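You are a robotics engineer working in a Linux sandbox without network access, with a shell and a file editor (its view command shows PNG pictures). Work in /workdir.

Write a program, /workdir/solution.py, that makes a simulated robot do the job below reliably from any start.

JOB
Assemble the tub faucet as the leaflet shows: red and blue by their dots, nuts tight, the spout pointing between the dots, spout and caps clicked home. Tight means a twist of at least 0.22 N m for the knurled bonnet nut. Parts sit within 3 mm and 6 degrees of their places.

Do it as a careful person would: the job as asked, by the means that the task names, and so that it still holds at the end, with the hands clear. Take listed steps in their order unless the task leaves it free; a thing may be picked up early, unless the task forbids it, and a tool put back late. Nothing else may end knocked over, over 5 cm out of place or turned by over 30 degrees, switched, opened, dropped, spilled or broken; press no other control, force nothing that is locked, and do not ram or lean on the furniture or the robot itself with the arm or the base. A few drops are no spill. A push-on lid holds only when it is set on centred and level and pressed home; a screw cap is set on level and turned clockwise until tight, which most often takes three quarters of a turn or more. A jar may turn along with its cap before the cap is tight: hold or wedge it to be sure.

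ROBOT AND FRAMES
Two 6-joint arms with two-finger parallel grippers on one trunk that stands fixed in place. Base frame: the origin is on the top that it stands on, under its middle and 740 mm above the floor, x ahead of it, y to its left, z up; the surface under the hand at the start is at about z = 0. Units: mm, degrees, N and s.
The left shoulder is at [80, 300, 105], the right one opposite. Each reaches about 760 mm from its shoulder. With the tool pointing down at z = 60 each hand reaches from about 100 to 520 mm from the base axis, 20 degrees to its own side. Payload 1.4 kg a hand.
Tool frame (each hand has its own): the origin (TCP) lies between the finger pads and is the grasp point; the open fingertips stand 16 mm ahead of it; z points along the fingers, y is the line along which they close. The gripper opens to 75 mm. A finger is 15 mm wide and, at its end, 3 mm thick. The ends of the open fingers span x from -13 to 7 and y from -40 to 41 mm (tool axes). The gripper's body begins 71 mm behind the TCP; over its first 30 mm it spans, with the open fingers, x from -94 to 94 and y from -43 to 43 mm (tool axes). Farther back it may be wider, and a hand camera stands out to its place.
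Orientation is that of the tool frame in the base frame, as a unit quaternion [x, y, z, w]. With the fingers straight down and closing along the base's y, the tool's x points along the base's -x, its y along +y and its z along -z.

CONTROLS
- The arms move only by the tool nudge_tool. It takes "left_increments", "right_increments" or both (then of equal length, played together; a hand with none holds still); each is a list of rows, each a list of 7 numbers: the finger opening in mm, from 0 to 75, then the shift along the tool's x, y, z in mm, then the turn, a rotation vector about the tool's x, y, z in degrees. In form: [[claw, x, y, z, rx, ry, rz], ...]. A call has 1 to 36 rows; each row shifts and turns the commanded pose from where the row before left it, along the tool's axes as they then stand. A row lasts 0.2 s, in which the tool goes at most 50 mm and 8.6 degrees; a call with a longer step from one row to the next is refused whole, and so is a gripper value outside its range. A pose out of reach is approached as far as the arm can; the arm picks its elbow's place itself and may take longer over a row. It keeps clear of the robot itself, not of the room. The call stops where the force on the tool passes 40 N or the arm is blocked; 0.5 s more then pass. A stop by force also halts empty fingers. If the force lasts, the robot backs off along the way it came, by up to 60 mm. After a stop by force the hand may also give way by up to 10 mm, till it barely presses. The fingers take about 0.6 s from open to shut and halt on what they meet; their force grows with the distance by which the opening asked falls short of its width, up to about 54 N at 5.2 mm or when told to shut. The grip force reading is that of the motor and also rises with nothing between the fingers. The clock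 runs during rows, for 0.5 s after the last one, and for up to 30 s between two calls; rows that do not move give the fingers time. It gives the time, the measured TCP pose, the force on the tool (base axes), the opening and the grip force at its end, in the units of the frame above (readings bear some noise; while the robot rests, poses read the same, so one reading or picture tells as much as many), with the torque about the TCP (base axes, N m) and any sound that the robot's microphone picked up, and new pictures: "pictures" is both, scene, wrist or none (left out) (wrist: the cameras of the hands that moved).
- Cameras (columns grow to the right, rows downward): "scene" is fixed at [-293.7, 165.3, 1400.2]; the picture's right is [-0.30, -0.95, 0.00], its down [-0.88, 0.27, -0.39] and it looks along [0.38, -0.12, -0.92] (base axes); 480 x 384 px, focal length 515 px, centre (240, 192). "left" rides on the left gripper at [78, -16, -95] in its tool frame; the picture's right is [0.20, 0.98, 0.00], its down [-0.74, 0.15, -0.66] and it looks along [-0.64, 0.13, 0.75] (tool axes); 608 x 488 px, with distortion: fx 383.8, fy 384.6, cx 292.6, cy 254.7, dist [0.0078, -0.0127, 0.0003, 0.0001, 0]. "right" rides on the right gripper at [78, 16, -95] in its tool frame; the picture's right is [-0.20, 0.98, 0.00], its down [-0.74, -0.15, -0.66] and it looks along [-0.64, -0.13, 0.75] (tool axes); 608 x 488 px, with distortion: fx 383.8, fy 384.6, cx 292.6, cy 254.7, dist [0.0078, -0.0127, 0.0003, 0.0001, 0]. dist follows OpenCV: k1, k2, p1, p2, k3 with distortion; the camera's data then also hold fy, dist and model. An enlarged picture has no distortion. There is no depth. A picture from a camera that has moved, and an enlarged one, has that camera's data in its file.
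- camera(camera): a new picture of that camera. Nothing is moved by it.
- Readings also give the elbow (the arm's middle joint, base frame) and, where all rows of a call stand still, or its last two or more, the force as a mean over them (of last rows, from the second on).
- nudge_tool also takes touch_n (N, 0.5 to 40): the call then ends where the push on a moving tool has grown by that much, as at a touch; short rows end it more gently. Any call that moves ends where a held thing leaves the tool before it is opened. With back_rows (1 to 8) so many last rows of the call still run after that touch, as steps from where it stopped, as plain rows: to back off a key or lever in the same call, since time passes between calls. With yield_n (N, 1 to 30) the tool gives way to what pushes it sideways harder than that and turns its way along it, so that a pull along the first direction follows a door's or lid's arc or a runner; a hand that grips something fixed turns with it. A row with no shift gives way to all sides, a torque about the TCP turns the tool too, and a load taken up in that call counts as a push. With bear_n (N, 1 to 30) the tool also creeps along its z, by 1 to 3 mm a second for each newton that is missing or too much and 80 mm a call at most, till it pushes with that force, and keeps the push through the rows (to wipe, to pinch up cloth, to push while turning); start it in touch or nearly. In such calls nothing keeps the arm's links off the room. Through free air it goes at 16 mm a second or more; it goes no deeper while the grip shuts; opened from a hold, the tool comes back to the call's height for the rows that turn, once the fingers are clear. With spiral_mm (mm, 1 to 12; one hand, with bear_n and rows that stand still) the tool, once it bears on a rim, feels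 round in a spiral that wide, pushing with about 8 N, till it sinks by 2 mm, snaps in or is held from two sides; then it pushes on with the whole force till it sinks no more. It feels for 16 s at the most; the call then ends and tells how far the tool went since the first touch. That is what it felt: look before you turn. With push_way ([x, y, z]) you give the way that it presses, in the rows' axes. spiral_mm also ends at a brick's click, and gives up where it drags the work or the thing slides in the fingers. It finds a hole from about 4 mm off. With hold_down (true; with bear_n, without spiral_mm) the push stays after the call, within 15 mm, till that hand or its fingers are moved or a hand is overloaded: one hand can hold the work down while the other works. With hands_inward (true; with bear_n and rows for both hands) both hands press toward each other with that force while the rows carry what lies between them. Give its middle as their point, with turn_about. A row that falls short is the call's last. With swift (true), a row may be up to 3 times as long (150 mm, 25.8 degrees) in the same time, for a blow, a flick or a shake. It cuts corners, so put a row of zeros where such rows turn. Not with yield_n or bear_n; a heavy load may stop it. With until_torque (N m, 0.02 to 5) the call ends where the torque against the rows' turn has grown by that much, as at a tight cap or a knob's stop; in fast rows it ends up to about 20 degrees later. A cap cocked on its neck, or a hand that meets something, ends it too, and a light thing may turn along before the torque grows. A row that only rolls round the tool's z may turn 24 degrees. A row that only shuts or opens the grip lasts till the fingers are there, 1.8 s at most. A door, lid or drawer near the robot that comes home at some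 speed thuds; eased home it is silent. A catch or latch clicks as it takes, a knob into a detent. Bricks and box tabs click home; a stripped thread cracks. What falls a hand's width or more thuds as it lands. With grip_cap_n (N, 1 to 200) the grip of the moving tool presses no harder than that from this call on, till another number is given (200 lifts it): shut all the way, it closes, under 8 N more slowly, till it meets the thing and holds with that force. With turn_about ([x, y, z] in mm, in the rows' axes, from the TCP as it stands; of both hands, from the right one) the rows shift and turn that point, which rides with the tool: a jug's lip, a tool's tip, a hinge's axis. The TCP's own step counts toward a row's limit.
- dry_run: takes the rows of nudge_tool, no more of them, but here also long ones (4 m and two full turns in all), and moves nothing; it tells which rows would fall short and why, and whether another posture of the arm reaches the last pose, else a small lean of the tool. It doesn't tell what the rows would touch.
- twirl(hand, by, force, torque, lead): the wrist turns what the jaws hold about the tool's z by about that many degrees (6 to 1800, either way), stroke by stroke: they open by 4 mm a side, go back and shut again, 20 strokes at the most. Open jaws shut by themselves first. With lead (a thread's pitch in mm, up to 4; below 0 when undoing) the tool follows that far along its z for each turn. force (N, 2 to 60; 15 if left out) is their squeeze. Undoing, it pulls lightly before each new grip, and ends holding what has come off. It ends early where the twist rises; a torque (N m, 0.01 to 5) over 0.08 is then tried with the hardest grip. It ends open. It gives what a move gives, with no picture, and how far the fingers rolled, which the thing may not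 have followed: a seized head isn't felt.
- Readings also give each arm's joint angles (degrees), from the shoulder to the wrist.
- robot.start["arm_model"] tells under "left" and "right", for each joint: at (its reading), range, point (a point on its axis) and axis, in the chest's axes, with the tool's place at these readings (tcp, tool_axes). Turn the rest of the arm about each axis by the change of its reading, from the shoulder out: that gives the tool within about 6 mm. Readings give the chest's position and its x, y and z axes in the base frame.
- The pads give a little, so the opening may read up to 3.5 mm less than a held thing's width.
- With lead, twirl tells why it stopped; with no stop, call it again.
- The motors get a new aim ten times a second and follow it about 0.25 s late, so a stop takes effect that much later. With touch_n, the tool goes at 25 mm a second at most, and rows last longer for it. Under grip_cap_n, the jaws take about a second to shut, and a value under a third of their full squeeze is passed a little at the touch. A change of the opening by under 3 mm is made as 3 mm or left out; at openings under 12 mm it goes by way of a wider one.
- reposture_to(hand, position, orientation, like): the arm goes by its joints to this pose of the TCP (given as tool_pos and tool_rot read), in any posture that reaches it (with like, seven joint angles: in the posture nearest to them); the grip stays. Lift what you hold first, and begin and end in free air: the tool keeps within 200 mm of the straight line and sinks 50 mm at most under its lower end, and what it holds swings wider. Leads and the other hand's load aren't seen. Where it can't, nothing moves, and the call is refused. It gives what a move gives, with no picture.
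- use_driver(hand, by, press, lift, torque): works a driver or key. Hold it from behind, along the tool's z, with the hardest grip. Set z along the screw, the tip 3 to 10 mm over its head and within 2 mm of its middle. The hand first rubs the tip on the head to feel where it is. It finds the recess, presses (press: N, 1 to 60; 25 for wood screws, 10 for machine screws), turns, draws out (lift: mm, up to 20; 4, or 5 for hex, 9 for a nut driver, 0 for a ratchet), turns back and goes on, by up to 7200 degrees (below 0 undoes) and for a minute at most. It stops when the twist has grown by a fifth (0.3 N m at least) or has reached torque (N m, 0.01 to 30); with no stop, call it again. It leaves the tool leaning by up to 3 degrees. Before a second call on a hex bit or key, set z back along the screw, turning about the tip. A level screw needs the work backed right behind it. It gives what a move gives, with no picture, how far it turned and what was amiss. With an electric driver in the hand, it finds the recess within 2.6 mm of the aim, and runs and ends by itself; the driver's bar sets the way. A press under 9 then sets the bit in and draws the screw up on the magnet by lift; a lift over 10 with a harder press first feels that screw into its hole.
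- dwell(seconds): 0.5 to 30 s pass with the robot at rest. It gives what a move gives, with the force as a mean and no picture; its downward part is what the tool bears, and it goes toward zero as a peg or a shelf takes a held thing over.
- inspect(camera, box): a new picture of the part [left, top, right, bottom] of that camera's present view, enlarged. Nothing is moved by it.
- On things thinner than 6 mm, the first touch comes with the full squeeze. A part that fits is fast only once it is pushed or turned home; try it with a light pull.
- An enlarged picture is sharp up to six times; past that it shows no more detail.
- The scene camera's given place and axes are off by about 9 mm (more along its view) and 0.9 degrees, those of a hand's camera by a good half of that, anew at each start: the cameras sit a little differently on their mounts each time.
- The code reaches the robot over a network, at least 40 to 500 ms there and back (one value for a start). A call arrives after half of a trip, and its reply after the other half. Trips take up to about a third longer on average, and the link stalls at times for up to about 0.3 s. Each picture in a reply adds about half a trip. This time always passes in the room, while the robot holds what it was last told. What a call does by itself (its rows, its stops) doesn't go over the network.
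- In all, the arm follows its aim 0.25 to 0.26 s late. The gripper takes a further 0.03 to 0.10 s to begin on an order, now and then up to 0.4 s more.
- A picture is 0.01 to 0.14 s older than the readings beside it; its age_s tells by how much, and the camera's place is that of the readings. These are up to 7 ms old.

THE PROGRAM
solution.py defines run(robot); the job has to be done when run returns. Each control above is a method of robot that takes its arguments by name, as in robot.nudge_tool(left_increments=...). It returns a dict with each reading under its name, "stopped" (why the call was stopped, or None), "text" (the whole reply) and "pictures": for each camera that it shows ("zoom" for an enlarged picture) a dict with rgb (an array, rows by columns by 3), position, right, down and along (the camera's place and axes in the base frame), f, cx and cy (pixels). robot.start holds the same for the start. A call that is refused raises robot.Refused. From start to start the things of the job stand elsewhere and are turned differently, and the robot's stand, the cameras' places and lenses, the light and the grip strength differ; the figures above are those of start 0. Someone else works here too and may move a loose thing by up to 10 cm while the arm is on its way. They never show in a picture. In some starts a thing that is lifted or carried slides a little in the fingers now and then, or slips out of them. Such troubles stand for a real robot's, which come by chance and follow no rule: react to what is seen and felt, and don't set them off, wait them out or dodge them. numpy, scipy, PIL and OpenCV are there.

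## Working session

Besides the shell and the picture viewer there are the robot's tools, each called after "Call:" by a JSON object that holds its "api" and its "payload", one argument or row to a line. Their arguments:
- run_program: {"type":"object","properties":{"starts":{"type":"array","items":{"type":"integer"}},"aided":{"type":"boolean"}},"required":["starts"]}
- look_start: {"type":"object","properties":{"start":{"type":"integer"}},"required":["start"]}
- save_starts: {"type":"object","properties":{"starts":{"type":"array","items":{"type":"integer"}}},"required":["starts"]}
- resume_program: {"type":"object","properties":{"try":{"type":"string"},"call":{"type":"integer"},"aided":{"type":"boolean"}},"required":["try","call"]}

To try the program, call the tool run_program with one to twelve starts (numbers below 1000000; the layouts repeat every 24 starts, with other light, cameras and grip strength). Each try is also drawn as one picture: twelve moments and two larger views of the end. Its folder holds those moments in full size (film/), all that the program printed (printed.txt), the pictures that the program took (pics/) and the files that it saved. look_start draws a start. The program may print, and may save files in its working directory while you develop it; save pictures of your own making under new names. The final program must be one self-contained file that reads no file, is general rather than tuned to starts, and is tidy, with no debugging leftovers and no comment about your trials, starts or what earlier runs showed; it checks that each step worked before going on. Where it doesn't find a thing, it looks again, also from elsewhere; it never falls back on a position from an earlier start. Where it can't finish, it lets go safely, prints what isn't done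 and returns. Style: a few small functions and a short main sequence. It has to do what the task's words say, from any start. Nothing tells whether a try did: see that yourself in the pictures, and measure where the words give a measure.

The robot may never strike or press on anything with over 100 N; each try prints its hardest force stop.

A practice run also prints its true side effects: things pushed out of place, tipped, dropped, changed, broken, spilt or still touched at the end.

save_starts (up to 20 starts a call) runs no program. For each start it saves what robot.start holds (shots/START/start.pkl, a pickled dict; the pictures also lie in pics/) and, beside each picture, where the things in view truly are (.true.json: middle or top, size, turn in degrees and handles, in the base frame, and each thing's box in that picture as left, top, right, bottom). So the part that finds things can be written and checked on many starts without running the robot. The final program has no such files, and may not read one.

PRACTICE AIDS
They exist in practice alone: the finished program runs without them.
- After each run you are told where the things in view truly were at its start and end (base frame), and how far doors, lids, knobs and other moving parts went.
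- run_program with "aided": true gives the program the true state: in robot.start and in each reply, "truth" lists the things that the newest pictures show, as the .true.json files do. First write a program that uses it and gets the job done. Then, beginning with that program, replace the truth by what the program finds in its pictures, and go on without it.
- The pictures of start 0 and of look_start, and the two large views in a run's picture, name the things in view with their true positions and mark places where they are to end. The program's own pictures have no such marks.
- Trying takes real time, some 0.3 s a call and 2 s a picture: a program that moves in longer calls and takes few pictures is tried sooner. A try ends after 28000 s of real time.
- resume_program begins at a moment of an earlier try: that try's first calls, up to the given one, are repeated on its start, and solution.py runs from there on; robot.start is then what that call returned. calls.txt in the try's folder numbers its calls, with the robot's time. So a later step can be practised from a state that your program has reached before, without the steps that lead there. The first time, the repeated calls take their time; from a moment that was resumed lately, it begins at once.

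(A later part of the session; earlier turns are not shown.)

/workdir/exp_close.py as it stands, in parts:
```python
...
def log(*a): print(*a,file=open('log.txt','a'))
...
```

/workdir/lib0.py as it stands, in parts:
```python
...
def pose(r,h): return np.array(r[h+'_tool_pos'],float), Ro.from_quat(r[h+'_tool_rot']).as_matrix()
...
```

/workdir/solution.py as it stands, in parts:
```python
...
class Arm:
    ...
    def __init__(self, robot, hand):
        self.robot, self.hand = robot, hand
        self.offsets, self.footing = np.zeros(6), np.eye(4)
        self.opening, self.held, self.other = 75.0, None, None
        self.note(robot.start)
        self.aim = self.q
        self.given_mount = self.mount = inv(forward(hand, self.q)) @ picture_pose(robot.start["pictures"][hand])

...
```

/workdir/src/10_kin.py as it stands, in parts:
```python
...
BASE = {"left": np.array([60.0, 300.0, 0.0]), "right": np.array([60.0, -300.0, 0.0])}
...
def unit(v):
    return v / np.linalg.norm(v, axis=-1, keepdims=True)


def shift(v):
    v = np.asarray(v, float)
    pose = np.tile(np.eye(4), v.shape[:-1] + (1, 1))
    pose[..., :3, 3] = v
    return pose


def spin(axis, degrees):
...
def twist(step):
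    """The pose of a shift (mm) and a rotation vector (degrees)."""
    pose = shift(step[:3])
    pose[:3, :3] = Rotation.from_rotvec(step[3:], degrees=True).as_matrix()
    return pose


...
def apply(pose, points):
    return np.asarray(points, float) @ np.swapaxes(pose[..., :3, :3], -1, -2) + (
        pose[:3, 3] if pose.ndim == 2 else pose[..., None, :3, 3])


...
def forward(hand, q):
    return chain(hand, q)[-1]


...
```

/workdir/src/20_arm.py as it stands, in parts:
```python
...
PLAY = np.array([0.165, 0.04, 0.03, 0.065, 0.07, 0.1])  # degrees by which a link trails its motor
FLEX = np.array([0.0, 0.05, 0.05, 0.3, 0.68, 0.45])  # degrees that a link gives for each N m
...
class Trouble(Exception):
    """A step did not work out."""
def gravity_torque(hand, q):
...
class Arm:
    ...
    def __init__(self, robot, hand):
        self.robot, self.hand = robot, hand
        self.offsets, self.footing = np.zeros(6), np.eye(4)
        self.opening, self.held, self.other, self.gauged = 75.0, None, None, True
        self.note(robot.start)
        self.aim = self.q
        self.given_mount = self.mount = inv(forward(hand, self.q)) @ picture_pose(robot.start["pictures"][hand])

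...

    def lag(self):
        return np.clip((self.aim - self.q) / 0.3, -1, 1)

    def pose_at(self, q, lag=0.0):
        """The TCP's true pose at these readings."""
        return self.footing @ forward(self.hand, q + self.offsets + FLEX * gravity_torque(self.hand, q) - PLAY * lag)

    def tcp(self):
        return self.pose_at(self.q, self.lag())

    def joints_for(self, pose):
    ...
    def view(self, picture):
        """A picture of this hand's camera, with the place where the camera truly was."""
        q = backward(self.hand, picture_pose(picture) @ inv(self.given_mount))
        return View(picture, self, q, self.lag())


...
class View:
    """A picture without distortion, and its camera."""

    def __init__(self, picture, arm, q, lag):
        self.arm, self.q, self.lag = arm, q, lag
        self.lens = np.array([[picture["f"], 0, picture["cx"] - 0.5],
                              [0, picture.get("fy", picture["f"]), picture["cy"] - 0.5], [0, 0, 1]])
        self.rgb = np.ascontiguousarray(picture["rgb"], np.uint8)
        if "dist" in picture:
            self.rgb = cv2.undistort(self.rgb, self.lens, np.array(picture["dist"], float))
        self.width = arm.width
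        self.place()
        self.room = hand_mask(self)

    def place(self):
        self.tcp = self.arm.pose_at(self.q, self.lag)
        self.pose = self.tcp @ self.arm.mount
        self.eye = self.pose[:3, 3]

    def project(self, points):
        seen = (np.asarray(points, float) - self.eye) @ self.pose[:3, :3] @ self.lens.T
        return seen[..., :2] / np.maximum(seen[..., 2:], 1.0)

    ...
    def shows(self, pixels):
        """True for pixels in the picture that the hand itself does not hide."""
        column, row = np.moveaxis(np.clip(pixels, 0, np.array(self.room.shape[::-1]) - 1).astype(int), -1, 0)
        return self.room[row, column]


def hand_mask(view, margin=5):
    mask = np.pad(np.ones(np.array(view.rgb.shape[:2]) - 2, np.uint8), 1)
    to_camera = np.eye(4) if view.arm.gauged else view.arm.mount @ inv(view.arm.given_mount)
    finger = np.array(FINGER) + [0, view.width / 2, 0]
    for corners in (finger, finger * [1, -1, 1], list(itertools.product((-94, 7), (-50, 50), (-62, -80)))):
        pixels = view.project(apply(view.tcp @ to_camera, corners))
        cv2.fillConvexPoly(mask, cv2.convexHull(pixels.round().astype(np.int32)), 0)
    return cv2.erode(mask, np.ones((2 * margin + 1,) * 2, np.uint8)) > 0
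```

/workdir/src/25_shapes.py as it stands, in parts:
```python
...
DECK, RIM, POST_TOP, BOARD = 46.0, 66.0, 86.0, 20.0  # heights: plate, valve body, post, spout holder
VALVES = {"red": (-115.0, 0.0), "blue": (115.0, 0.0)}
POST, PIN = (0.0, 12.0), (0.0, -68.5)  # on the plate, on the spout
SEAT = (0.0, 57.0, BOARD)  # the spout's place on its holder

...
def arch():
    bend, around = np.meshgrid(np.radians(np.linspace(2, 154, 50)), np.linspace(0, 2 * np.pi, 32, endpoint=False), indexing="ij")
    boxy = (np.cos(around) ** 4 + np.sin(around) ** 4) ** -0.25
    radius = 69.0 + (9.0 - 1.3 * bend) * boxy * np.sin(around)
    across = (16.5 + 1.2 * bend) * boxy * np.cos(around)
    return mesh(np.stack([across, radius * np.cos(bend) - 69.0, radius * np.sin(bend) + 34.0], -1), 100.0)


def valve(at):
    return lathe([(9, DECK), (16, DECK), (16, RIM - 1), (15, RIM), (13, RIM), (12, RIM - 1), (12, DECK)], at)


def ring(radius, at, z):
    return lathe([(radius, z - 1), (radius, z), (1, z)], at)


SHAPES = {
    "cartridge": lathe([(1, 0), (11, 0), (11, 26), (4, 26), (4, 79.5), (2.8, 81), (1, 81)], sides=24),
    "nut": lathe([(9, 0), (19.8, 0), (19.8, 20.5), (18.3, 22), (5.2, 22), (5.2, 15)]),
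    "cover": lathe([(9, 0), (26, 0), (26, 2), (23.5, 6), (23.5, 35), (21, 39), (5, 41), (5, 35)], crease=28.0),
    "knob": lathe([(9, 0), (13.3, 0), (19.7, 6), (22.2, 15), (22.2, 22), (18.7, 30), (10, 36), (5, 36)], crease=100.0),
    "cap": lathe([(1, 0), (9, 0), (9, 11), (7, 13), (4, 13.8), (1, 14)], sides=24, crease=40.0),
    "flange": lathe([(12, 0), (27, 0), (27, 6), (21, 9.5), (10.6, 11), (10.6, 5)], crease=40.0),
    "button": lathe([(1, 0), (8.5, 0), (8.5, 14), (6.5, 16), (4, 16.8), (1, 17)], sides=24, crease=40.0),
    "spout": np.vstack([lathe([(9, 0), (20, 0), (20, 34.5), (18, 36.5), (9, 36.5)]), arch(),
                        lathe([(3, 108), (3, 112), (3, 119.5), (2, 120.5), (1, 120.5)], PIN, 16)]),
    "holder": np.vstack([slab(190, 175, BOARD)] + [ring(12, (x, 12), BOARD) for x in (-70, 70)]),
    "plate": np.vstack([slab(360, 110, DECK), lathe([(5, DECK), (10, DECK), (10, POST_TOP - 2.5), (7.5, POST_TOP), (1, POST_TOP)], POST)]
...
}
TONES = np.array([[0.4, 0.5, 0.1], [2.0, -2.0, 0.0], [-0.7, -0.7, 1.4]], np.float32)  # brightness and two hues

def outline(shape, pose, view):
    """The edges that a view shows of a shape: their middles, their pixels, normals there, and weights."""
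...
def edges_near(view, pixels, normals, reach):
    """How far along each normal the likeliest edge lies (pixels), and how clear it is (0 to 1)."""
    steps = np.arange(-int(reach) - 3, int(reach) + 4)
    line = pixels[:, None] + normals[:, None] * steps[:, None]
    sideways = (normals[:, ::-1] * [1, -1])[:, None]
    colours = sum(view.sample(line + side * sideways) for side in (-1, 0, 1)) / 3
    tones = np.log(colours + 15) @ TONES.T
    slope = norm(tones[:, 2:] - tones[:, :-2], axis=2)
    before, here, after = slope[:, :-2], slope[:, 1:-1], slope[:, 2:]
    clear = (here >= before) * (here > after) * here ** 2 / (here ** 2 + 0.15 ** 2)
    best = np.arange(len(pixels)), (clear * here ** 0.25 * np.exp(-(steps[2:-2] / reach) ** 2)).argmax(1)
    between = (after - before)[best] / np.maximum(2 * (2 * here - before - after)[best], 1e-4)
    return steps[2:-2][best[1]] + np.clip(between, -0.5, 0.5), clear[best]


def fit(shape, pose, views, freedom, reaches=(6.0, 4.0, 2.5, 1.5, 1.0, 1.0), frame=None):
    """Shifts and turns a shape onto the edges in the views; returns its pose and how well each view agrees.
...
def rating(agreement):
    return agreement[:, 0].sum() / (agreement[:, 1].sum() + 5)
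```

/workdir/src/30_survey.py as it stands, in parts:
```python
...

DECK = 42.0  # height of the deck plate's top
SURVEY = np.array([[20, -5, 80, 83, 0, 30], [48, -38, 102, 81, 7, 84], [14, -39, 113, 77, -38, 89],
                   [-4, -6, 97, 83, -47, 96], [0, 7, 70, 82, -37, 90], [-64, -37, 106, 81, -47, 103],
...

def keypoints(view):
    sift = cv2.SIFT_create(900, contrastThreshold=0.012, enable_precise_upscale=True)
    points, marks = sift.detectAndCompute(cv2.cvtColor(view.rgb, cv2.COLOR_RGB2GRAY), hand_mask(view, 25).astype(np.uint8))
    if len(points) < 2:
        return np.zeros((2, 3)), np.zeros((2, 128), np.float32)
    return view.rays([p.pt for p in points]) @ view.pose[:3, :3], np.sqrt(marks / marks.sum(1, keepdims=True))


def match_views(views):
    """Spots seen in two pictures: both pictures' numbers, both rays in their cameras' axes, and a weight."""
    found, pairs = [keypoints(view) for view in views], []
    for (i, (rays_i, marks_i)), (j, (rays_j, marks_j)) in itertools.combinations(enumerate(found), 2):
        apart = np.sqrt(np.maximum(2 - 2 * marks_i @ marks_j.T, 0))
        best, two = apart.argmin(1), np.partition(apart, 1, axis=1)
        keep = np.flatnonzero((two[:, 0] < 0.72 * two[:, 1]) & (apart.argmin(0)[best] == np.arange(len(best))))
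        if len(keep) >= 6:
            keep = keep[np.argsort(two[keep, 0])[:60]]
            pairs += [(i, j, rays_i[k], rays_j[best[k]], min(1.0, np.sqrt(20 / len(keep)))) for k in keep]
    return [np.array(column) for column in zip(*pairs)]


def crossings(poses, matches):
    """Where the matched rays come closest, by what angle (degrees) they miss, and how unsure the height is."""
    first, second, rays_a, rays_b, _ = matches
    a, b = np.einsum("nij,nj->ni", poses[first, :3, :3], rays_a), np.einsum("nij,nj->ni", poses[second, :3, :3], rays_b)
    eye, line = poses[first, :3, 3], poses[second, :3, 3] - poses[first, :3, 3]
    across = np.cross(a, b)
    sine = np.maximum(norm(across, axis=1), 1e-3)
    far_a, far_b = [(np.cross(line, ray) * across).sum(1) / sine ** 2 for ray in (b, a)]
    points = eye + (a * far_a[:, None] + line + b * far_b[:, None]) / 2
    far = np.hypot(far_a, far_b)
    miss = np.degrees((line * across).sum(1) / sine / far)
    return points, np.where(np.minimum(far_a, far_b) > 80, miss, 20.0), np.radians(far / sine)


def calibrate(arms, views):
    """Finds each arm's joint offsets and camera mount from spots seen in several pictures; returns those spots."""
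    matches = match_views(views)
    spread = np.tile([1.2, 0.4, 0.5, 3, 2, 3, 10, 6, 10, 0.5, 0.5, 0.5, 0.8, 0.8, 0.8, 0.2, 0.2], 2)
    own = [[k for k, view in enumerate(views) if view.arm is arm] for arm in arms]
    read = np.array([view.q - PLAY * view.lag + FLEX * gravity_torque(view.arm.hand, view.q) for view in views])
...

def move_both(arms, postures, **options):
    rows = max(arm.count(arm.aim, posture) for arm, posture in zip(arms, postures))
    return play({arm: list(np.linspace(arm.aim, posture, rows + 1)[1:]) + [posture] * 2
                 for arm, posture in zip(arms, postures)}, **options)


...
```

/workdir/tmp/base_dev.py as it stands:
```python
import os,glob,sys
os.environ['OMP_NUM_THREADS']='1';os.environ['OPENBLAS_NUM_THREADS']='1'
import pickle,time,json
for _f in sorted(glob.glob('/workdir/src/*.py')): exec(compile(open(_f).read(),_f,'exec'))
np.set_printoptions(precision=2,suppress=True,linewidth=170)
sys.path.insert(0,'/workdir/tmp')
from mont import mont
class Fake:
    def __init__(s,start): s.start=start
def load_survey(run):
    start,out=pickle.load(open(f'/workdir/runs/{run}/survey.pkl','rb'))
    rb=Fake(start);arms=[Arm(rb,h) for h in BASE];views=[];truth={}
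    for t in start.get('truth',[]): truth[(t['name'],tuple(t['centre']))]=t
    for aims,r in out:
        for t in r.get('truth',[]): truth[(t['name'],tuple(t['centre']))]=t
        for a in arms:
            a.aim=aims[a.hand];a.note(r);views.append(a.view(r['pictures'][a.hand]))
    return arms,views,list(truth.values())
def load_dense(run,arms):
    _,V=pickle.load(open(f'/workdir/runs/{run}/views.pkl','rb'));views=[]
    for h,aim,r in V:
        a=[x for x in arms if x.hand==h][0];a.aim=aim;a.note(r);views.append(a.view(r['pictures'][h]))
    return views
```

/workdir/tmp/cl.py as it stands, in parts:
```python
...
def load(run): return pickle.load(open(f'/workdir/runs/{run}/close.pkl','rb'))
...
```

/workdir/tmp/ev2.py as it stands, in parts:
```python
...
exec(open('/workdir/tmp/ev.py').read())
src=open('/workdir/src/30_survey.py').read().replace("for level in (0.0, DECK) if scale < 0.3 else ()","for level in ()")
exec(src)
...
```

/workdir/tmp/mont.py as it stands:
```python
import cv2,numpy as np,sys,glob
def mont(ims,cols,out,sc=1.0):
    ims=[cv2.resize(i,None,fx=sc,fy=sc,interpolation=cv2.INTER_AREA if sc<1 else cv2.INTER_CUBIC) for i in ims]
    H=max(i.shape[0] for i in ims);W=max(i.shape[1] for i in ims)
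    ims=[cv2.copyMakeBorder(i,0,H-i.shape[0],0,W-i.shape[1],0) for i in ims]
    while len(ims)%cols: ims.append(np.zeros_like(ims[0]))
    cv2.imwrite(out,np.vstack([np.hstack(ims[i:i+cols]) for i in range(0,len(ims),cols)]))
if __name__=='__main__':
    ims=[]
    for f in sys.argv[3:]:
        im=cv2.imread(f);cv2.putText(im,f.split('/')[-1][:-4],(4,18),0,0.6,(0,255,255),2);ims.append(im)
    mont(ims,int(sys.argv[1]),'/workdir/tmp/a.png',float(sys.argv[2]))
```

View /workdir/tmp/a.png

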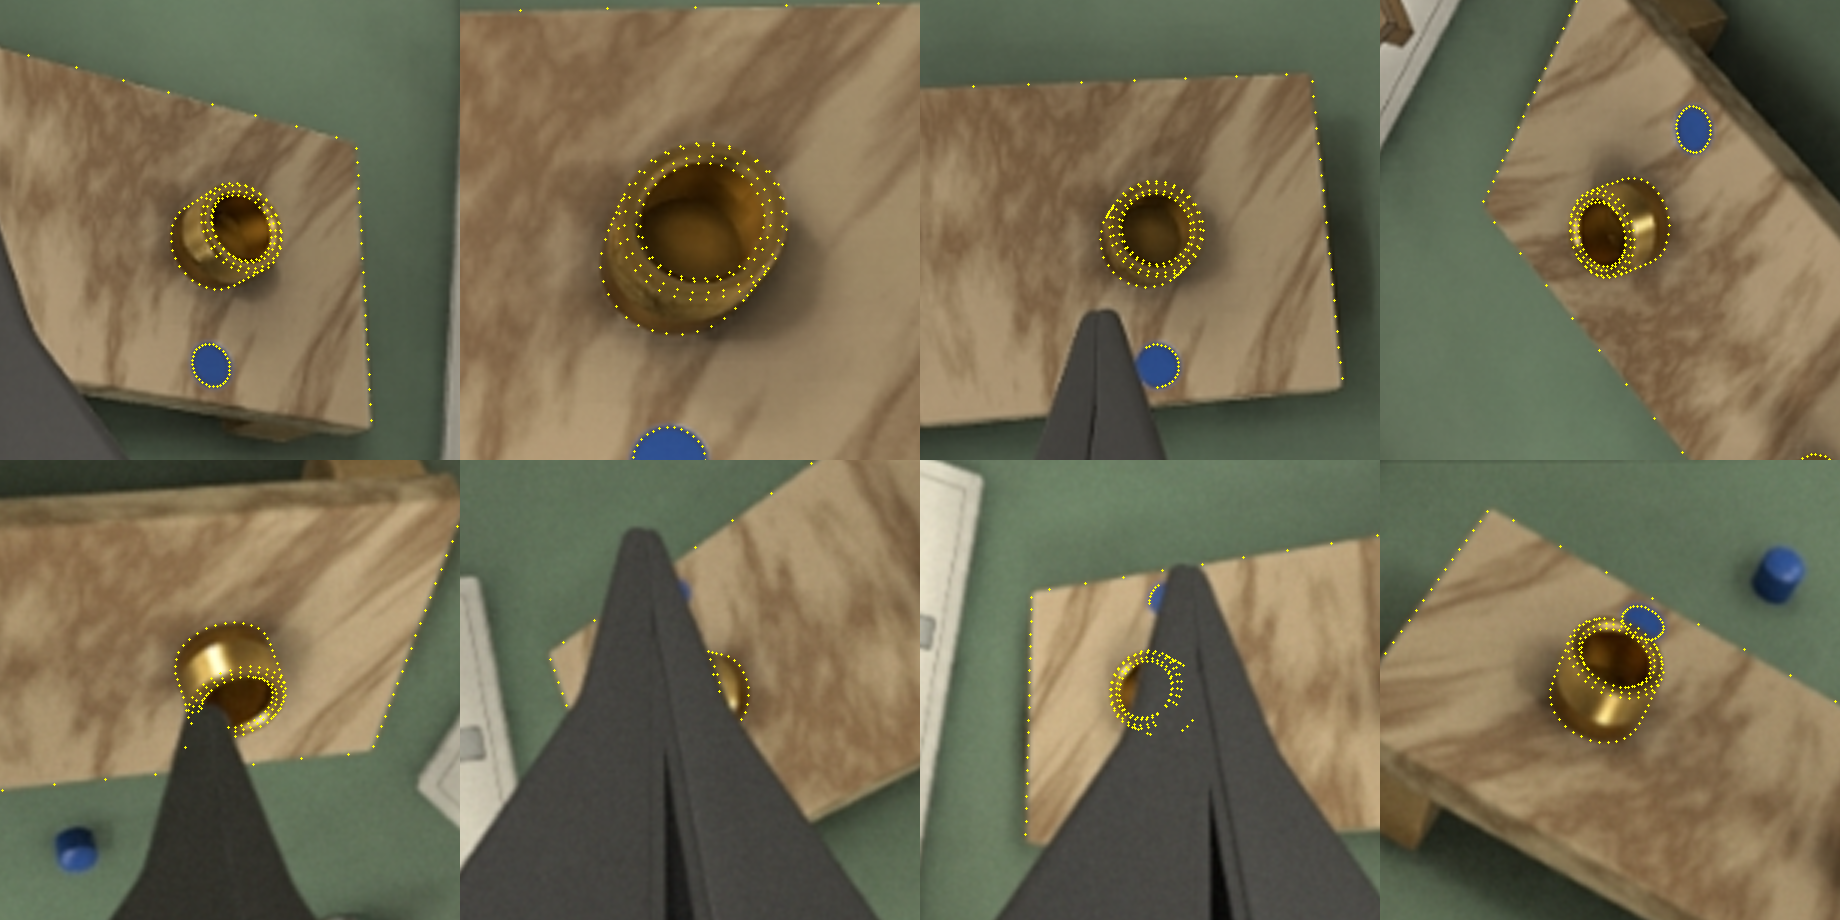

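View /workdir/tmp/b.png

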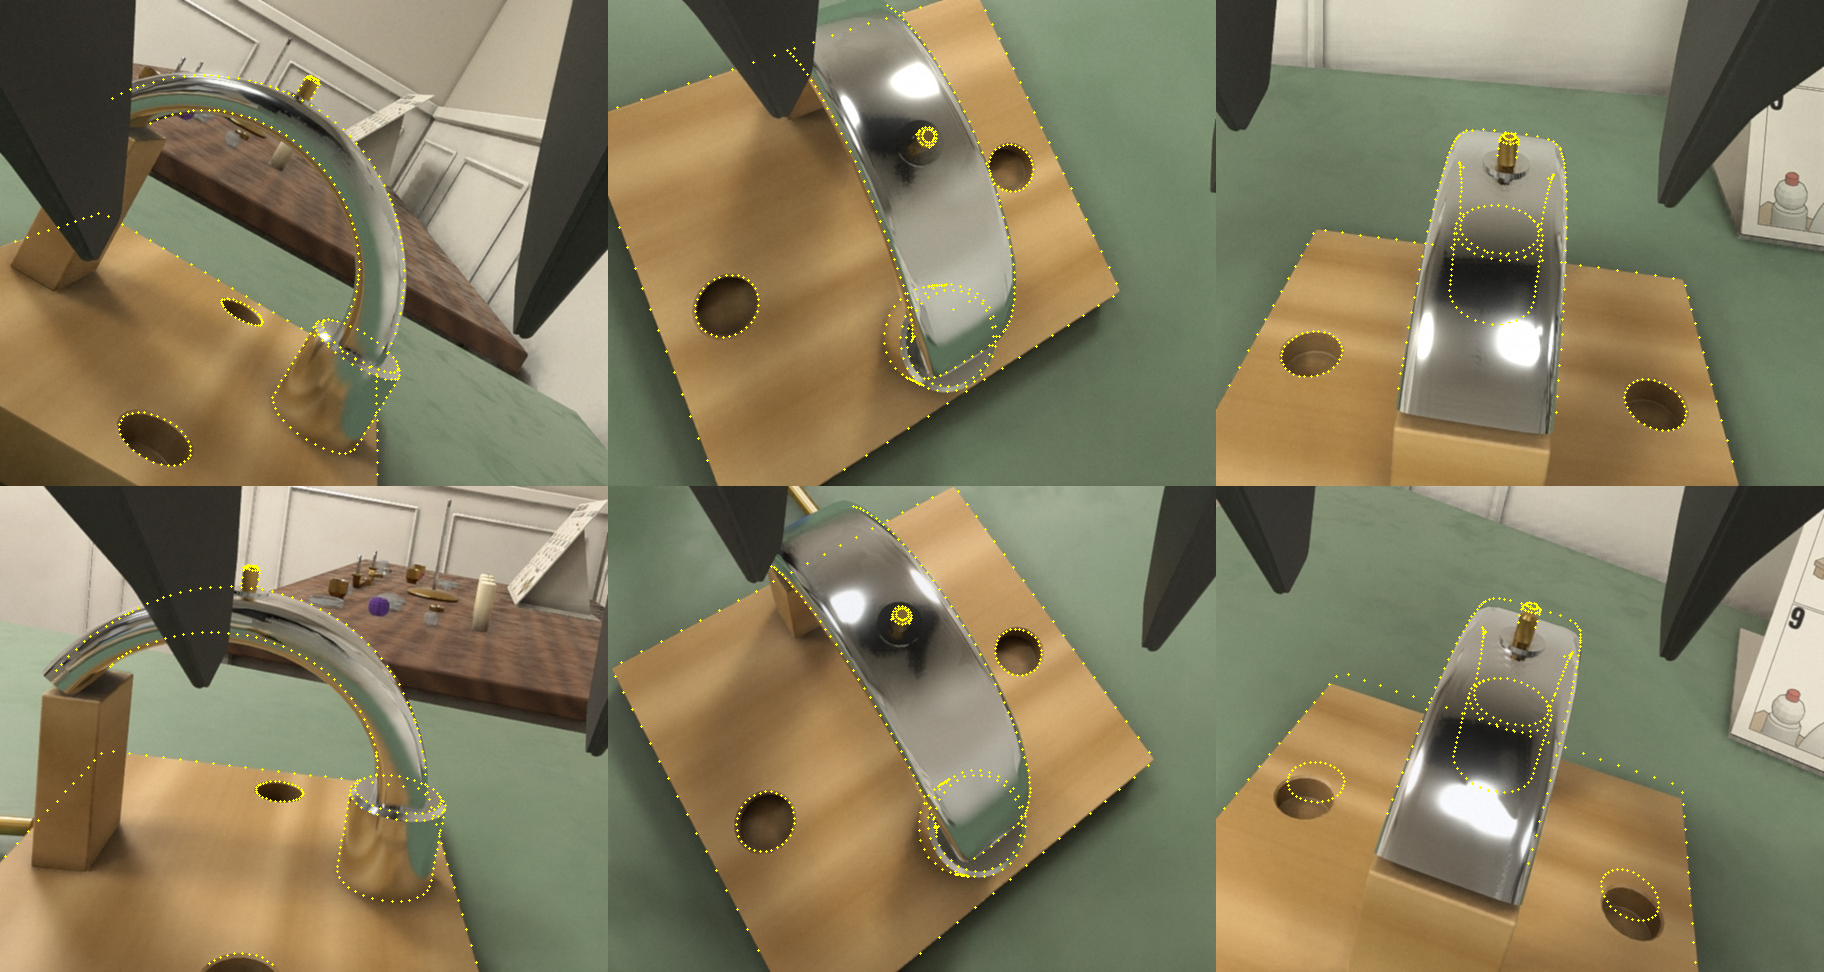

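```bash
cd /workdir && python3 - <<'E'
s=open('src/25_shapes.py').read()
s=s.replace("(0.0, -68.5)","(0.0, -69.7)").replace("SEAT = (0.0, 57.0, BOARD)","SEAT = (0.0, 57.5, BOARD)")
s=s.replace("radius = 69.0 + (9.0 - 1.3 * bend)","radius = 69.2 + (9.6 - 1.55 * bend)").replace("(16.5 + 1.2 * bend)","(18.0 + 0.9 * bend)").replace("np.cos(bend) - 69.0, radius * np.sin(bend) + 34.0","np.cos(bend) - 68.7, radius * np.sin(bend) + 34.3").replace("np.linspace(2, 154, 50)","np.linspace(2, 152, 40)")
s=s.replace("[(9, DECK), (16, DECK), (16, RIM - 1), (15, RIM), (13, RIM), (12, RIM - 1), (12, DECK)], at)","[(9, DECK), (15.6, DECK), (15.6, RIM - 1), (14.6, RIM), (12.5, RIM), (11.5, RIM - 1), (11.5, DECK)], at, 24)")
s=s.replace("(11, 26), (4, 26)","(11, 25), (4, 25)").replace("(19.8, 20.5), (18.3, 22)","(19.8, 21), (18.7, 22)")
s=s.replace("(23.5, 6), (23.5, 35), (21, 39), (5, 41)","(23.9, 6), (23.9, 36), (21.4, 39.6), (5, 41)")
s=s.replace("(27, 6), (21, 9.5), (10.6, 11), (10.6, 5)], crease=40.0","(27, 7.6), (23, 11), (10.9, 11), (10.9, 5)], crease=45.0")
s=s.replace("(20, 34.5), (18, 36.5), (9, 36.5)","(20, 35), (18, 37), (9, 37)").replace("ring(12, (x, 12), BOARD)","ring(12, (x, 7.5), BOARD)")
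s=s.replace("TONES = np.array([[0.4, 0.5, 0.1], [2.0, -2.0, 0.0], [-0.7, -0.7, 1.4]], np.float32)","TONES = np.array([[0.4, 0.5, 0.1], [2.0, -2.0, 0.0], [-0.7, -0.7, 1.4]], np.float32) / 6")
s=s.replace("tones = np.log(colours + 15) @ TONES.T","tones = np.sqrt(colours + 10) @ TONES.T")
s=s.replace("(radius, z), (1, z)], at)","(radius, z), (1, z)], at, 20)")
open('src/25_shapes.py','w').write(s)
s=open('src/30_survey.py').read()
a=s.index("def hand_mask");b=s.index("def move_both")
s=s[:a]+'''def keypoints(view):
    sift = cv2.SIFT_create(900, contrastThreshold=0.012, enable_precise_upscale=True)
    points, marks = sift.detectAndCompute(cv2.cvtColor(view.rgb, cv2.COLOR_RGB2GRAY), hand_mask(view, 25).astype(np.uint8))
    if len(points) < 2:
        return np.zeros((2, 3)), np.zeros((2, 128), np.float32)
    return view.rays([p.pt for p in points]) @ view.pose[:3, :3], np.sqrt(marks / marks.sum(1, keepdims=True))


def crossings(poses, first, second, rays_a, rays_b):
    """Where matched rays come closest, by what angle (degrees) they miss, and how unsure that place is."""
    a, b = np.einsum("nij,nj->ni", poses[first, :3, :3], rays_a), np.einsum("nij,nj->ni", poses[second, :3, :3], rays_b)
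    eye, line = poses[first, :3, 3], poses[second, :3, 3] - poses[first, :3, 3]
    across = np.cross(a, b)
    sine = np.maximum(norm(across, axis=1), 1e-3)
    far_a, far_b = [(np.cross(line, ray) * across).sum(1) / sine ** 2 for ray in (b, a)]
    points = eye + (a * far_a[:, None] + line + b * far_b[:, None]) / 2
    far = np.hypot(far_a, far_b) + 1e-6
    miss = np.degrees((line * across).sum(1) / sine / far)
    return points, np.where(np.minimum(far_a, far_b) > 60, miss, 20.0), np.radians(far / sine)


class Calibration:
    """Finds the arms' joint offsets, their cameras' mounts and the trunk's lean from spots seen in two pictures."""

    SPREAD = np.r_[np.tile([1.2, 0.4, 0.5, 3, 2, 3, 10, 6, 10, 0.5, 0.5, 0.5, 0.6, 0.6, 0.6, 0.2, 0.2], 2), 5, 1.5, 1.5]

    def __init__(self, arms):
        self.arms, self.views, self.marks, self.matches = arms, [], [], []
        self.guess = np.zeros(len(self.SPREAD))

    def add(self, view):
        """Matches a view with the earlier ones. A match: both views' numbers, both rays, a weight, a known height."""
        rays, marks = keypoints(view)
        for k, (old_rays, old_marks) in enumerate(self.marks):
            apart = np.sqrt(np.maximum(2 - 2 * marks @ old_marks.T, 0))
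            best, two = apart.argmin(1), np.partition(apart, 1, axis=1)
            keep = np.flatnonzero((two[:, 0] < 0.72 * two[:, 1]) & (apart.argmin(0)[best] == np.arange(len(best))))
            keep = keep[np.argsort(two[keep, 0])[:50]] if len(keep) >= 6 else []
            self.matches += [(len(self.views), k, rays[n], old_rays[best[n]], min(1.0, np.sqrt(20 / len(keep))), np.nan) for n in keep]
        self.views.append(view)
        self.marks.append((rays, marks))

    def anchor(self, shape, pose, height):
        """Adds a part that stands on the table as a spot of known height."""
        rays = {}
        for k, view in enumerate(self.views):
            seen, agreement = fit(shape, pose, [view], (4, 4, 0, 0, 0, 0), (3, 2, 1, 1), view.pose)
            if rating(agreement) > 0.4:
                rays[k] = unit(apply(inv(view.pose) @ seen, (0, 0, height)))
        self.matches += [(i, j, rays[i], rays[j], 1.0, height) for i, j in itertools.combinations(rays, 2)]

    def cameras(self, guess):
        values, poses = guess * self.SPREAD, np.zeros((len(self.views), 4, 4))
        trunk = shift((300, 0, 0)) @ twist(np.r_[0, 0, values[-3:], 0]) @ shift((-300, 0, 0))
        for arm, own in zip(self.arms, np.split(values[:-3], 2)):
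            arm.offsets = own[:6]
            arm.footing = trunk @ shift(BASE[arm.hand]) @ twist(np.r_[own[12:], 0]) @ shift(-BASE[arm.hand])
            arm.mount = shift(own[6:9]) @ arm.given_mount @ twist(np.r_[0, 0, 0, own[9:12]])
            mine = [k for k, view in enumerate(self.views) if view.arm is arm]
            poses[mine] = arm.footing @ forward(arm.hand, np.array([self.views[k].bent for k in mine]) + arm.offsets) @ arm.mount
        return poses

    def level(self, points):
        """Leans the trunk so that the most spots lie at the heights of the plate, the holder and the table."""
        def count(lean):
            heights = points[:, 2] + lean[0] + np.radians(lean[1] * points[:, 1] - lean[2] * (points[:, 0] - 300))
            return np.exp(-((heights[:, None] - (0, BOARD, DECK)) / 1.5) ** 2).sum() * np.exp(-0.01 * np.sum((lean / self.SPREAD[-3:]) ** 2))

        leans = itertools.product(np.arange(-10, 11, 1.5), *[np.arange(-2.4, 2.5, 0.3)] * 2)
        self.guess[-3:] += max(np.array(list(leans)), key=count) / self.SPREAD[-3:]

    def solve(self, scales):
        """Refines the guess, taking misses of up to about these angles as good; returns the good spots."""
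        *rays, weights, known = [np.array(column) for column in zip(*self.matches)]

        def misfit(guess, levels):
            points, miss, unsure = crossings(self.cameras(guess), *rays)
            return np.r_[miss, np.nan_to_num((points[:, 2] - levels) / unsure)]

        for scale in scales:
            points, miss, unsure = crossings(self.cameras(self.guess), *rays)
            good, levels = (abs(miss) < 2 * scale) & (unsure < 25), known.copy()
            for height in (0.0, BOARD, DECK) if self.guess[-1] else ():
                levels[good & np.isnan(known) & (abs(points[:, 2] - height) < 3)] = height
            now = misfit(self.guess, levels)
            slopes = np.array([misfit(self.guess + 1e-4 * step, levels) - now for step in np.eye(len(self.guess))]) / 1e-4
            start = self.guess.copy()
            for _ in range(6):
                trust = (np.tile(weights, 2) / (2 * scale) / (1 + ((now + (self.guess - start) @ slopes) / scale) ** 2 / 4)) ** 2
                self.guess = start - np.linalg.solve(slopes * trust @ slopes.T + np.eye(len(start)), slopes * trust @ now + start)
        points, miss, unsure = crossings(self.cameras(self.guess), *rays)
        for view in self.views:
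            view.place()
        return points[(abs(miss) < 2 * scale) & (unsure < 25)]

    def begin(self, views):
        for view in views:
            self.add(view)
        spots = self.solve((3.0, 2.0, 1.0, 0.5, 0.25, 0.12))
        if len(spots) < 200:
            raise Trouble("the cameras could not be calibrated")
        self.level(spots[(spots[:, 2] < 80) & (spots[:, 2] > -30)])
        self.guess[-1] += 1e-6
        return self.solve((0.15, 0.1, 0.08))


'''+s[b:]
s=s.replace("DECK = 42.0  # height of the deck plate's top\n","")
open('src/30_survey.py','w').write(s)
s=open('src/20_arm.py').read()
s=s.replace('''    def lag(self):
        return np.clip((self.aim - self.q) / 0.3, -1, 1)

    def pose_at(self, q, lag=0.0):
        """The TCP's true pose at these readings."""
        return self.footing @ forward(self.hand, q + self.offsets + FLEX * gravity_torque(self.hand, q) - PLAY * lag)

    def tcp(self):
        return self.pose_at(self.q, self.lag())
''','''    def bent(self, q):
        """The readings q of this moment, with the joints' play and the links' sag."""
        return q + FLEX * gravity_torque(self.hand, q) - PLAY * np.clip((self.aim - q) / 0.3, -1, 1)

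    def pose_at(self, angles):
        return self.footing @ forward(self.hand, angles + self.offsets)

    def tcp(self):
        return self.pose_at(self.bent(self.q))
''')
s=s.replace("return View(picture, self, q, self.lag())","return View(picture, self, self.bent(q))")
s=s.replace('''    def __init__(self, picture, arm, q, lag):
        self.arm, self.q, self.lag = arm, q, lag''','''    def __init__(self, picture, arm, bent):
        self.arm, self.bent = arm, bent''').replace("self.arm.pose_at(self.q, self.lag)","self.arm.pose_at(self.bent)")
s=s.replace('''        self.place()
        self.room = hand_mask(self)

    def place(self):''','''        self.place()

    def place(self):''').replace("        self.eye = self.pose[:3, 3]\n","        self.eye = self.pose[:3, 3]\n        self.room = hand_mask(self)\n")
s=s.replace('''    to_camera = np.eye(4) if view.arm.gauged else view.arm.mount @ inv(view.arm.given_mount)
''','').replace("view.tcp @ to_camera","view.tcp").replace("self.other, self.gauged = 75.0, None, None, True","self.other = 75.0, None, None")
open('src/20_arm.py','w').write(s)
E
cat >> tmp/base_dev.py <<'E'
RUNS=(0,1,3,5,6,8,11,13,17,20,22,23)
KIND={'valve cartridge':'cartridge','valve cover':'cover','crystal knob':'knob','spout flange':'flange','knurled bonnet nut':'nut','index cap':'cap','diverter button':'button','arched spout':'spout','spout holder':'holder','faucet deck plate':'plate'}
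def true_pose(t):
    T=shift(np.array(t['centre'])*[1,1,0])@spin(2,t['yaw'])
    return T@shift(SEAT) if t['name']=='arched spout' else T
def calibrated(s,fresh=False):
    arms,views,truth=load_survey(f'008_start{s}');c=Calibration(arms);f=f'/workdir/tmp/cal{s}.pkl'
    if fresh or not os.path.exists(f):
        spots=c.begin(views);pickle.dump((c.guess,c.matches,c.marks,spots),open(f,'wb'))
    else:
        c.views=views;c.guess,c.matches,c.marks,spots=pickle.load(open(f,'rb'));c.cameras(c.guess)
        for v in views: v.place()
    return c,spots,truth
def draw(v,shape,pose,im=None,sc=1):
    im=cv2.resize(v.rgb[...,::-1],None,fx=sc,fy=sc,interpolation=cv2.INTER_CUBIC) if im is None else im
    for p in outline(shape,pose,v)[1]: cv2.circle(im,tuple(((p+.5)*sc-.5).round().astype(int)),1 if sc>1 else 0,(0,255,255),-1)
    return im
E
cat > tmp/t.py <<'E'
exec(open('/workdir/tmp/base_dev.py').read())
for s in map(int,sys.argv[1:]):
    t=time.time();c,spots,truth=calibrated(s,True);v=c.guess*c.SPREAD
    print(s,round(time.time()-t,1),len(c.matches),len(spots),'trunk',v[-3:],[(abs(spots[:,2]-h)<1).sum() for h in(0,20,46)],'prior',(c.guess**2).sum().round())
E
(python3 tmp/t.py 0 1 3 5 6 8 & python3 tmp/t.py 11 13 17 20 22 23; wait)
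```

```text
11 4.0 4160 1389 trunk [ 6.02  0.17 -0.57] [np.int64(3), np.int64(15), np.int64(239)] prior 24.0
13 3.0 1722 254 trunk [ 5.28  0.4  -1.04] [np.int64(0), np.int64(6), np.int64(32)] prior 14.0
17 3.7 3815 1451 trunk [ 0.72 -0.33 -0.87] [np.int64(1), np.int64(18), np.int64(515)] prior 15.0
20 3.8 3643 982 trunk [ 4.26 -0.17 -0.88] [np.int64(3), np.int64(12), np.int64(227)] prior 30.0
22 5.5 3250 1216 trunk [ 0.68 -1.61 -0.6 ] [np.int64(0), np.int64(2), np.int64(156)] prior 20.0
23 4.7 2758 567 trunk [ 2.84 -0.05 -1.03] [np.int64(2), np.int64(0), np.int64(232)] prior 16.0
0 3.8 3965 1444 trunk [ 5.37 -0.52 -1.09] [np.int64(2), np.int64(27), np.int64(326)] prior 25.0
1 4.4 4110 1712 trunk [ 7.12 -0.   -1.23] [np.int64(6), np.int64(11), np.int64(213)] prior 18.0
3 4.5 4263 1678 trunk [ 4.95 -0.09 -0.92] [np.int64(3), np.int64(24), np.int64(505)] prior 17.0
5 4.1 2367 626 trunk [ 2.7  -0.65 -1.83] [np.int64(2), np.int64(4), np.int64(150)] prior 16.0
6 4.2 2704 575 trunk [ 3.49 -0.   -0.33] [np.int64(7), np.int64(2), np.int64(63)] prior 14.0
8 3.7 2707 365 trunk [-4.72  2.55  0.42] [np.int64(11), np.int64(7), np.int64(22)] prior 15.0
```

```bash
cd /workdir && cat >> tmp/base_dev.py <<'E'
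def load_close(s,arms):
    import re
    L=[l for l in open(f'/workdir/runs/010_start{s}/log.txt') if not l.startswith(' ')]
    F=sorted(glob.glob(f'/workdir/runs/010_start{s}/pics/*_zoom.png'));views=[]
    for l,f in zip(L,F):
        h='left' if ' left ' in l else 'right';a=[x for x in arms if x.hand==h][0]
        aim,d,_=[np.array(x.split(),float) for x in re.findall(r'\[(.*?)\]',l)]
        n=int(f.split('/')[-1][:3])-1;f=f'/workdir/runs/010_start{s}/pics/{n:03d}_{h}'
        p=json.load(open(f+'.json'));p['rgb']=cv2.imread(f+'.png')[...,::-1];a.aim=aim;a.width=75.;views.append(a.view(p));views[-1].name=l.split(h)[0].strip()
    return views
def rigid(A,B):
    a,b=A.mean(0),B.mean(0);H=(A-a).T@(B-b);T=spin(2,np.degrees(np.arctan2(H[0,1]-H[1,0],H[0,0]+H[1,1])));T[:2,3]=(b-apply(T,a))[:2];return T
def align(views,truth):
    P=[t for t in truth if KIND.get(t['name']) in('cap','nut','cover','flange','button','cartridge','knob') and not t['tilt']]
    T=np.eye(4)
    for r in(16,0,0):
        out=[]
        for t in P:
            S=SHAPES[KIND[t['name']]];p0=T@true_pose(t);vs=sorted([v for v in views if v.shows(v.project(p0[:3,3]))],key=lambda v:norm(v.eye-p0[:3,3]))[:7]
            if r and KIND[t['name']] not in('cap','nut','cartridge'): continue
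            b=max(((rating(a),p) for x in np.arange(-r,r+1,16) for y in np.arange(-r,r+1,16) for p,a in[fit(S,shift([x,y,0])@p0,vs,[10,10,6,0,0,0],(12,9,6,4,2,1.5,1))]),key=lambda t:t[0])
            out.append((t,b[1],b[0],len(vs)))
        A=np.array([true_pose(o[0])[:3,3] for o in out]);B=np.array([o[1][:3,3] for o in out]);k=np.array([o[2]>.25 for o in out])
        for lim in(12,6,4):
            T=rigid(A[k],B[k]);e=B-apply(T,A);k2=k&(norm(e[:,:2],axis=1)<lim);k=k2 if k2.sum()>2 else k
    return T,out,e
E
cat > tmp/t.py <<'E'
exec(open('/workdir/tmp/base_dev.py').read())
H={'cartridge':25,'nut':22,'cover':40,'knob':18,'cap':8,'flange':10,'button':9}
for s in map(int,sys.argv[1:]):
    c,spots,truth=calibrated(s)
    for it in range(2):
        T,out,e=align(c.views,truth);k=np.array([o[2]>.25 for o in out])
        print(s,'shift',T[:2,3],'yaw',round(np.degrees(T[1,0]),2),'xy rms',np.sqrt((e[k,:2]**2).mean()).round(2),'z',e[:,2].round(0),'rate',np.array([o[2] for o in out]) if it else '',(c.guess*c.SPREAD)[-3:])
        if s in(0,22):
            E=[]
            for v in load_close(s,c.arms):
                o=[o for o in out if o[0]['name']==v.name]
                if not o: continue
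                o=min(o,key=lambda o:norm(v.project(o[1][:3,3])-[300,150]));p,a=fit(SHAPES[KIND[v.name]],o[1],[v],[5,5,0,0,0,0],frame=v.pose);E.append(norm(p[:3,3]-o[1][:3,3]))
            print('   close',np.array(E).round(1))
        if it: break
        t=time.time()
        for t_,p,r,n in out:
            if r>.25: c.anchor(SHAPES[KIND[t_['name']]],p,H[KIND[t_['name']]])
        c.solve((.5,.3,.15,.1,.08))
    pickle.dump(T,open(f'/workdir/tmp/T{s}.pkl','wb'))
E
(python3 tmp/t.py 0 1 3 5 6 8 > tmp/o1 & python3 tmp/t.py 11 13 17 20 22 23 > tmp/o2; wait); cat tmp/o1 tmp/o2
```

```text
0 shift [-3.22 -2.25] yaw 1.62 xy rms 0.72 z [ 2.  2. -1. -0. -2.  2.  3.  1.  3.  2.  3.  1.] rate  [ 5.37 -0.52 -1.09]
   close [2.  0.8 1.7 0.7 4.2 4.  0.8 2.  1.5 3.  1.7 1.3]
0 shift [-3.2  -2.33] yaw 1.61 xy rms 0.69 z [ 2.  0. -1.  1. -3.  1.  1.  0.  2.  1.  2.  2.] rate [0.43 0.31 0.21 0.47 0.26 0.31 0.41 0.44 0.59 0.56 0.67 0.53] [ 5.27 -0.3  -1.09]
   close [2.4 1.1 2.1 1.2 4.3 4.2 1.  2.2 2.  3.3 1.5 1.3]
1 shift [-2.24  1.81] yaw 1.2 xy rms 0.37 z [ 0. -1.  1.  1. -1. -1.  1.  0. -1.  1.  1. -2.] rate  [ 7.12 -0.   -1.23]
1 shift [-2.39  1.82] yaw 1.16 xy rms 0.35 z [-0.  0.  0.  0. -0. -0.  1.  0. -1.  1.  1. -2.] rate [0.53 0.36 0.3  0.55 0.36 0.56 0.48 0.57 0.58 0.6  0.53 0.24] [ 7.06 -0.01 -1.45]
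3 shift [ 0.2  -2.32] yaw 1.88 xy rms 0.7 z [-0.  1. -0. -1.  0.  0. -1. -1.  0. -0.  3. -4.] rate  [ 4.95 -0.09 -0.92]
3 shift [ 0.04 -2.28] yaw 1.85 xy rms 0.71 z [ 0.  1. -1.  0.  0.  0. -0. -0.  1. -0.  3. -3.] rate [0.33 0.29 0.47 0.34 0.37 0.54 0.47 0.48 0.47 0.52 0.49 0.5 ] [ 5.08 -0.15 -0.89]
5 shift [-14.07   0.27] yaw 0.53 xy rms 1.14 z [-1. -2.  4.  3.  2.  2. -1.  4. -0. -2. -3.] rate  [ 2.7  -0.65 -1.83]
5 shift [-13.68  -0.3 ] yaw 0.5 xy rms 0.95 z [ 0. -1.  5.  1.  2.  0. -0.  2. -1. -0. -0.] rate [0.29 0.23 0.4  0.29 0.23 0.38 0.5  0.54 0.42 0.48 0.47] [ 2.29 -0.4  -1.32]
6 shift [2.49 0.33] yaw 0.83 xy rms 0.64 z [ 4. -2. -3. -0. -2.  2. -1.  1.  1. -0.  0.  3.] rate  [ 3.49 -0.   -0.33]
6 shift [2.68 0.03] yaw 0.88 xy rms 0.64 z [ 1. -1. -1. -3. -1. -1.  0.  0.  0. -0.  0.  1.] rate [0.5  0.28 0.21 0.54 0.28 0.18 0.4  0.47 0.55 0.47 0.53 0.51] [ 4.15 -0.41 -0.73]
8 shift [ 2.62 -0.51] yaw -0.42 xy rms 0.7 z [ -2.  -7. -17.  -8.  -8.  -1. -12.  -9. -13.  -9. -13.  -5.] rate  [-4.72  2.55  0.42]
8 shift [ 3.06 -0.12] yaw -0.38 xy rms 0.6 z [-2. -6. -0. -8. -5.  4. -4.  0.  1.  1. -1. -0.] rate [0.29 0.13 0.26 0.41 0.27 0.23 0.43 0.44 0.58 0.45 0.59 0.14] [ 3.6  -0.01  0.92]
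11 shift [7.88 2.13] yaw -1.13 xy rms 1.69 z [ 2. -1. -5.  5. -4. -3. -3. -3. -3. -6. -7.  0.] rate  [ 6.02  0.17 -0.57]
11 shift [7.63 2.76] yaw -1.18 xy rms 1.49 z [-0.  3. -0.  0. -1. -0.  0. -1.  2. -2. -2. -3.] rate [0.52 0.31 0.36 0.47 0.28 0.27 0.4  0.46 0.52 0.55 0.46 0.5 ] [ 6.59 -0.33 -0.5 ]
13 shift [2.07 4.5 ] yaw -1.56 xy rms 1.24 z [-1. -1.  1.  2. -1.  2.  1. -0.  3. -1.  5. -6.] rate  [ 5.28  0.4  -1.04]
13 shift [1.48 3.3 ] yaw -1.88 xy rms 1.24 z [ 0. -0. -1.  0. -0.  1. -1.  0.  1.  0.  5. -7.] rate [0.29 0.34 0.37 0.3  0.4  0.45 0.57 0.49 0.62 0.55 0.37 0.48] [ 4.52  0.37 -1.3 ]
17 shift [-10.67   1.9 ] yaw -0.78 xy rms 0.63 z [-2.  1. -1. -2.  1.  2. -0.  2.  4.  5.  3.  0.] rate  [ 0.72 -0.33 -0.87]
17 shift [-10.82   1.74] yaw -0.8 xy rms 0.63 z [ 1.  1. -0. -1. -0.  0. -2.  0.  1.  2.  1.  0.] rate [0.44 0.34 0.28 0.42 0.31 0.28 0.49 0.48 0.61 0.4  0.61 0.59] [ 1.13  0.09 -0.93]
20 shift [ 1.64 -6.84] yaw 1.14 xy rms 1.51 z [ 0.  1.  1.  0.  1.  3.  5.  3.  1. -2.  1.  4.] rate  [ 4.26 -0.17 -0.88]
20 shift [ 1.57 -7.04] yaw 1.13 xy rms 1.45 z [ 0.  1.  1.  0.  2.  3.  5.  3.  1. -2.  1.  2.] rate [0.48 0.26 0.26 0.56 0.3  0.26 0.43 0.45 0.62 0.45 0.45 0.39] [ 4.09 -0.18 -0.94]
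22 shift [-15.44   1.07] yaw 0.16 xy rms 0.72 z [-3.  7.  5.  5.  7.  4.  4.  5.  8.  5. -3.] rate  [ 0.68 -1.61 -0.6 ]
   close [2.2 0.4 5.7 0.5 3.8 3.  3.  3.1 4.  0.  0.7]
22 shift [-15.46   1.15] yaw 0.1 xy rms 0.87 z [ 1.  1.  0.  0.  1.  5.  0.  5.  1. -0.  1.] rate [0.5  0.27 0.3  0.33 0.29 0.37 0.54 0.6  0.34 0.64 0.4 ] [-1.25 -0.15 -0.57]
   close [2.5 2.6 5.2 4.1 5.1 3.8 2.3 2.1 2.8 0.  0.9]
23 shift [-2.28 -2.72] yaw 1.31 xy rms 0.65 z [-1.  1.  1. -0.  1. -0.  1.  0. -1. -1.  0.  2.] rate  [ 2.84 -0.05 -1.03]
23 shift [-2.26 -2.69] yaw 1.38 xy rms 0.6 z [-1.  0.  1. -0.  0.  1.  1.  0. -1. -0.  0.  2.] rate [0.42 0.3  0.32 0.38 0.32 0.21 0.3  0.46 0.48 0.44 0.6  0.46] [ 3.21 -0.02 -0.86]
```

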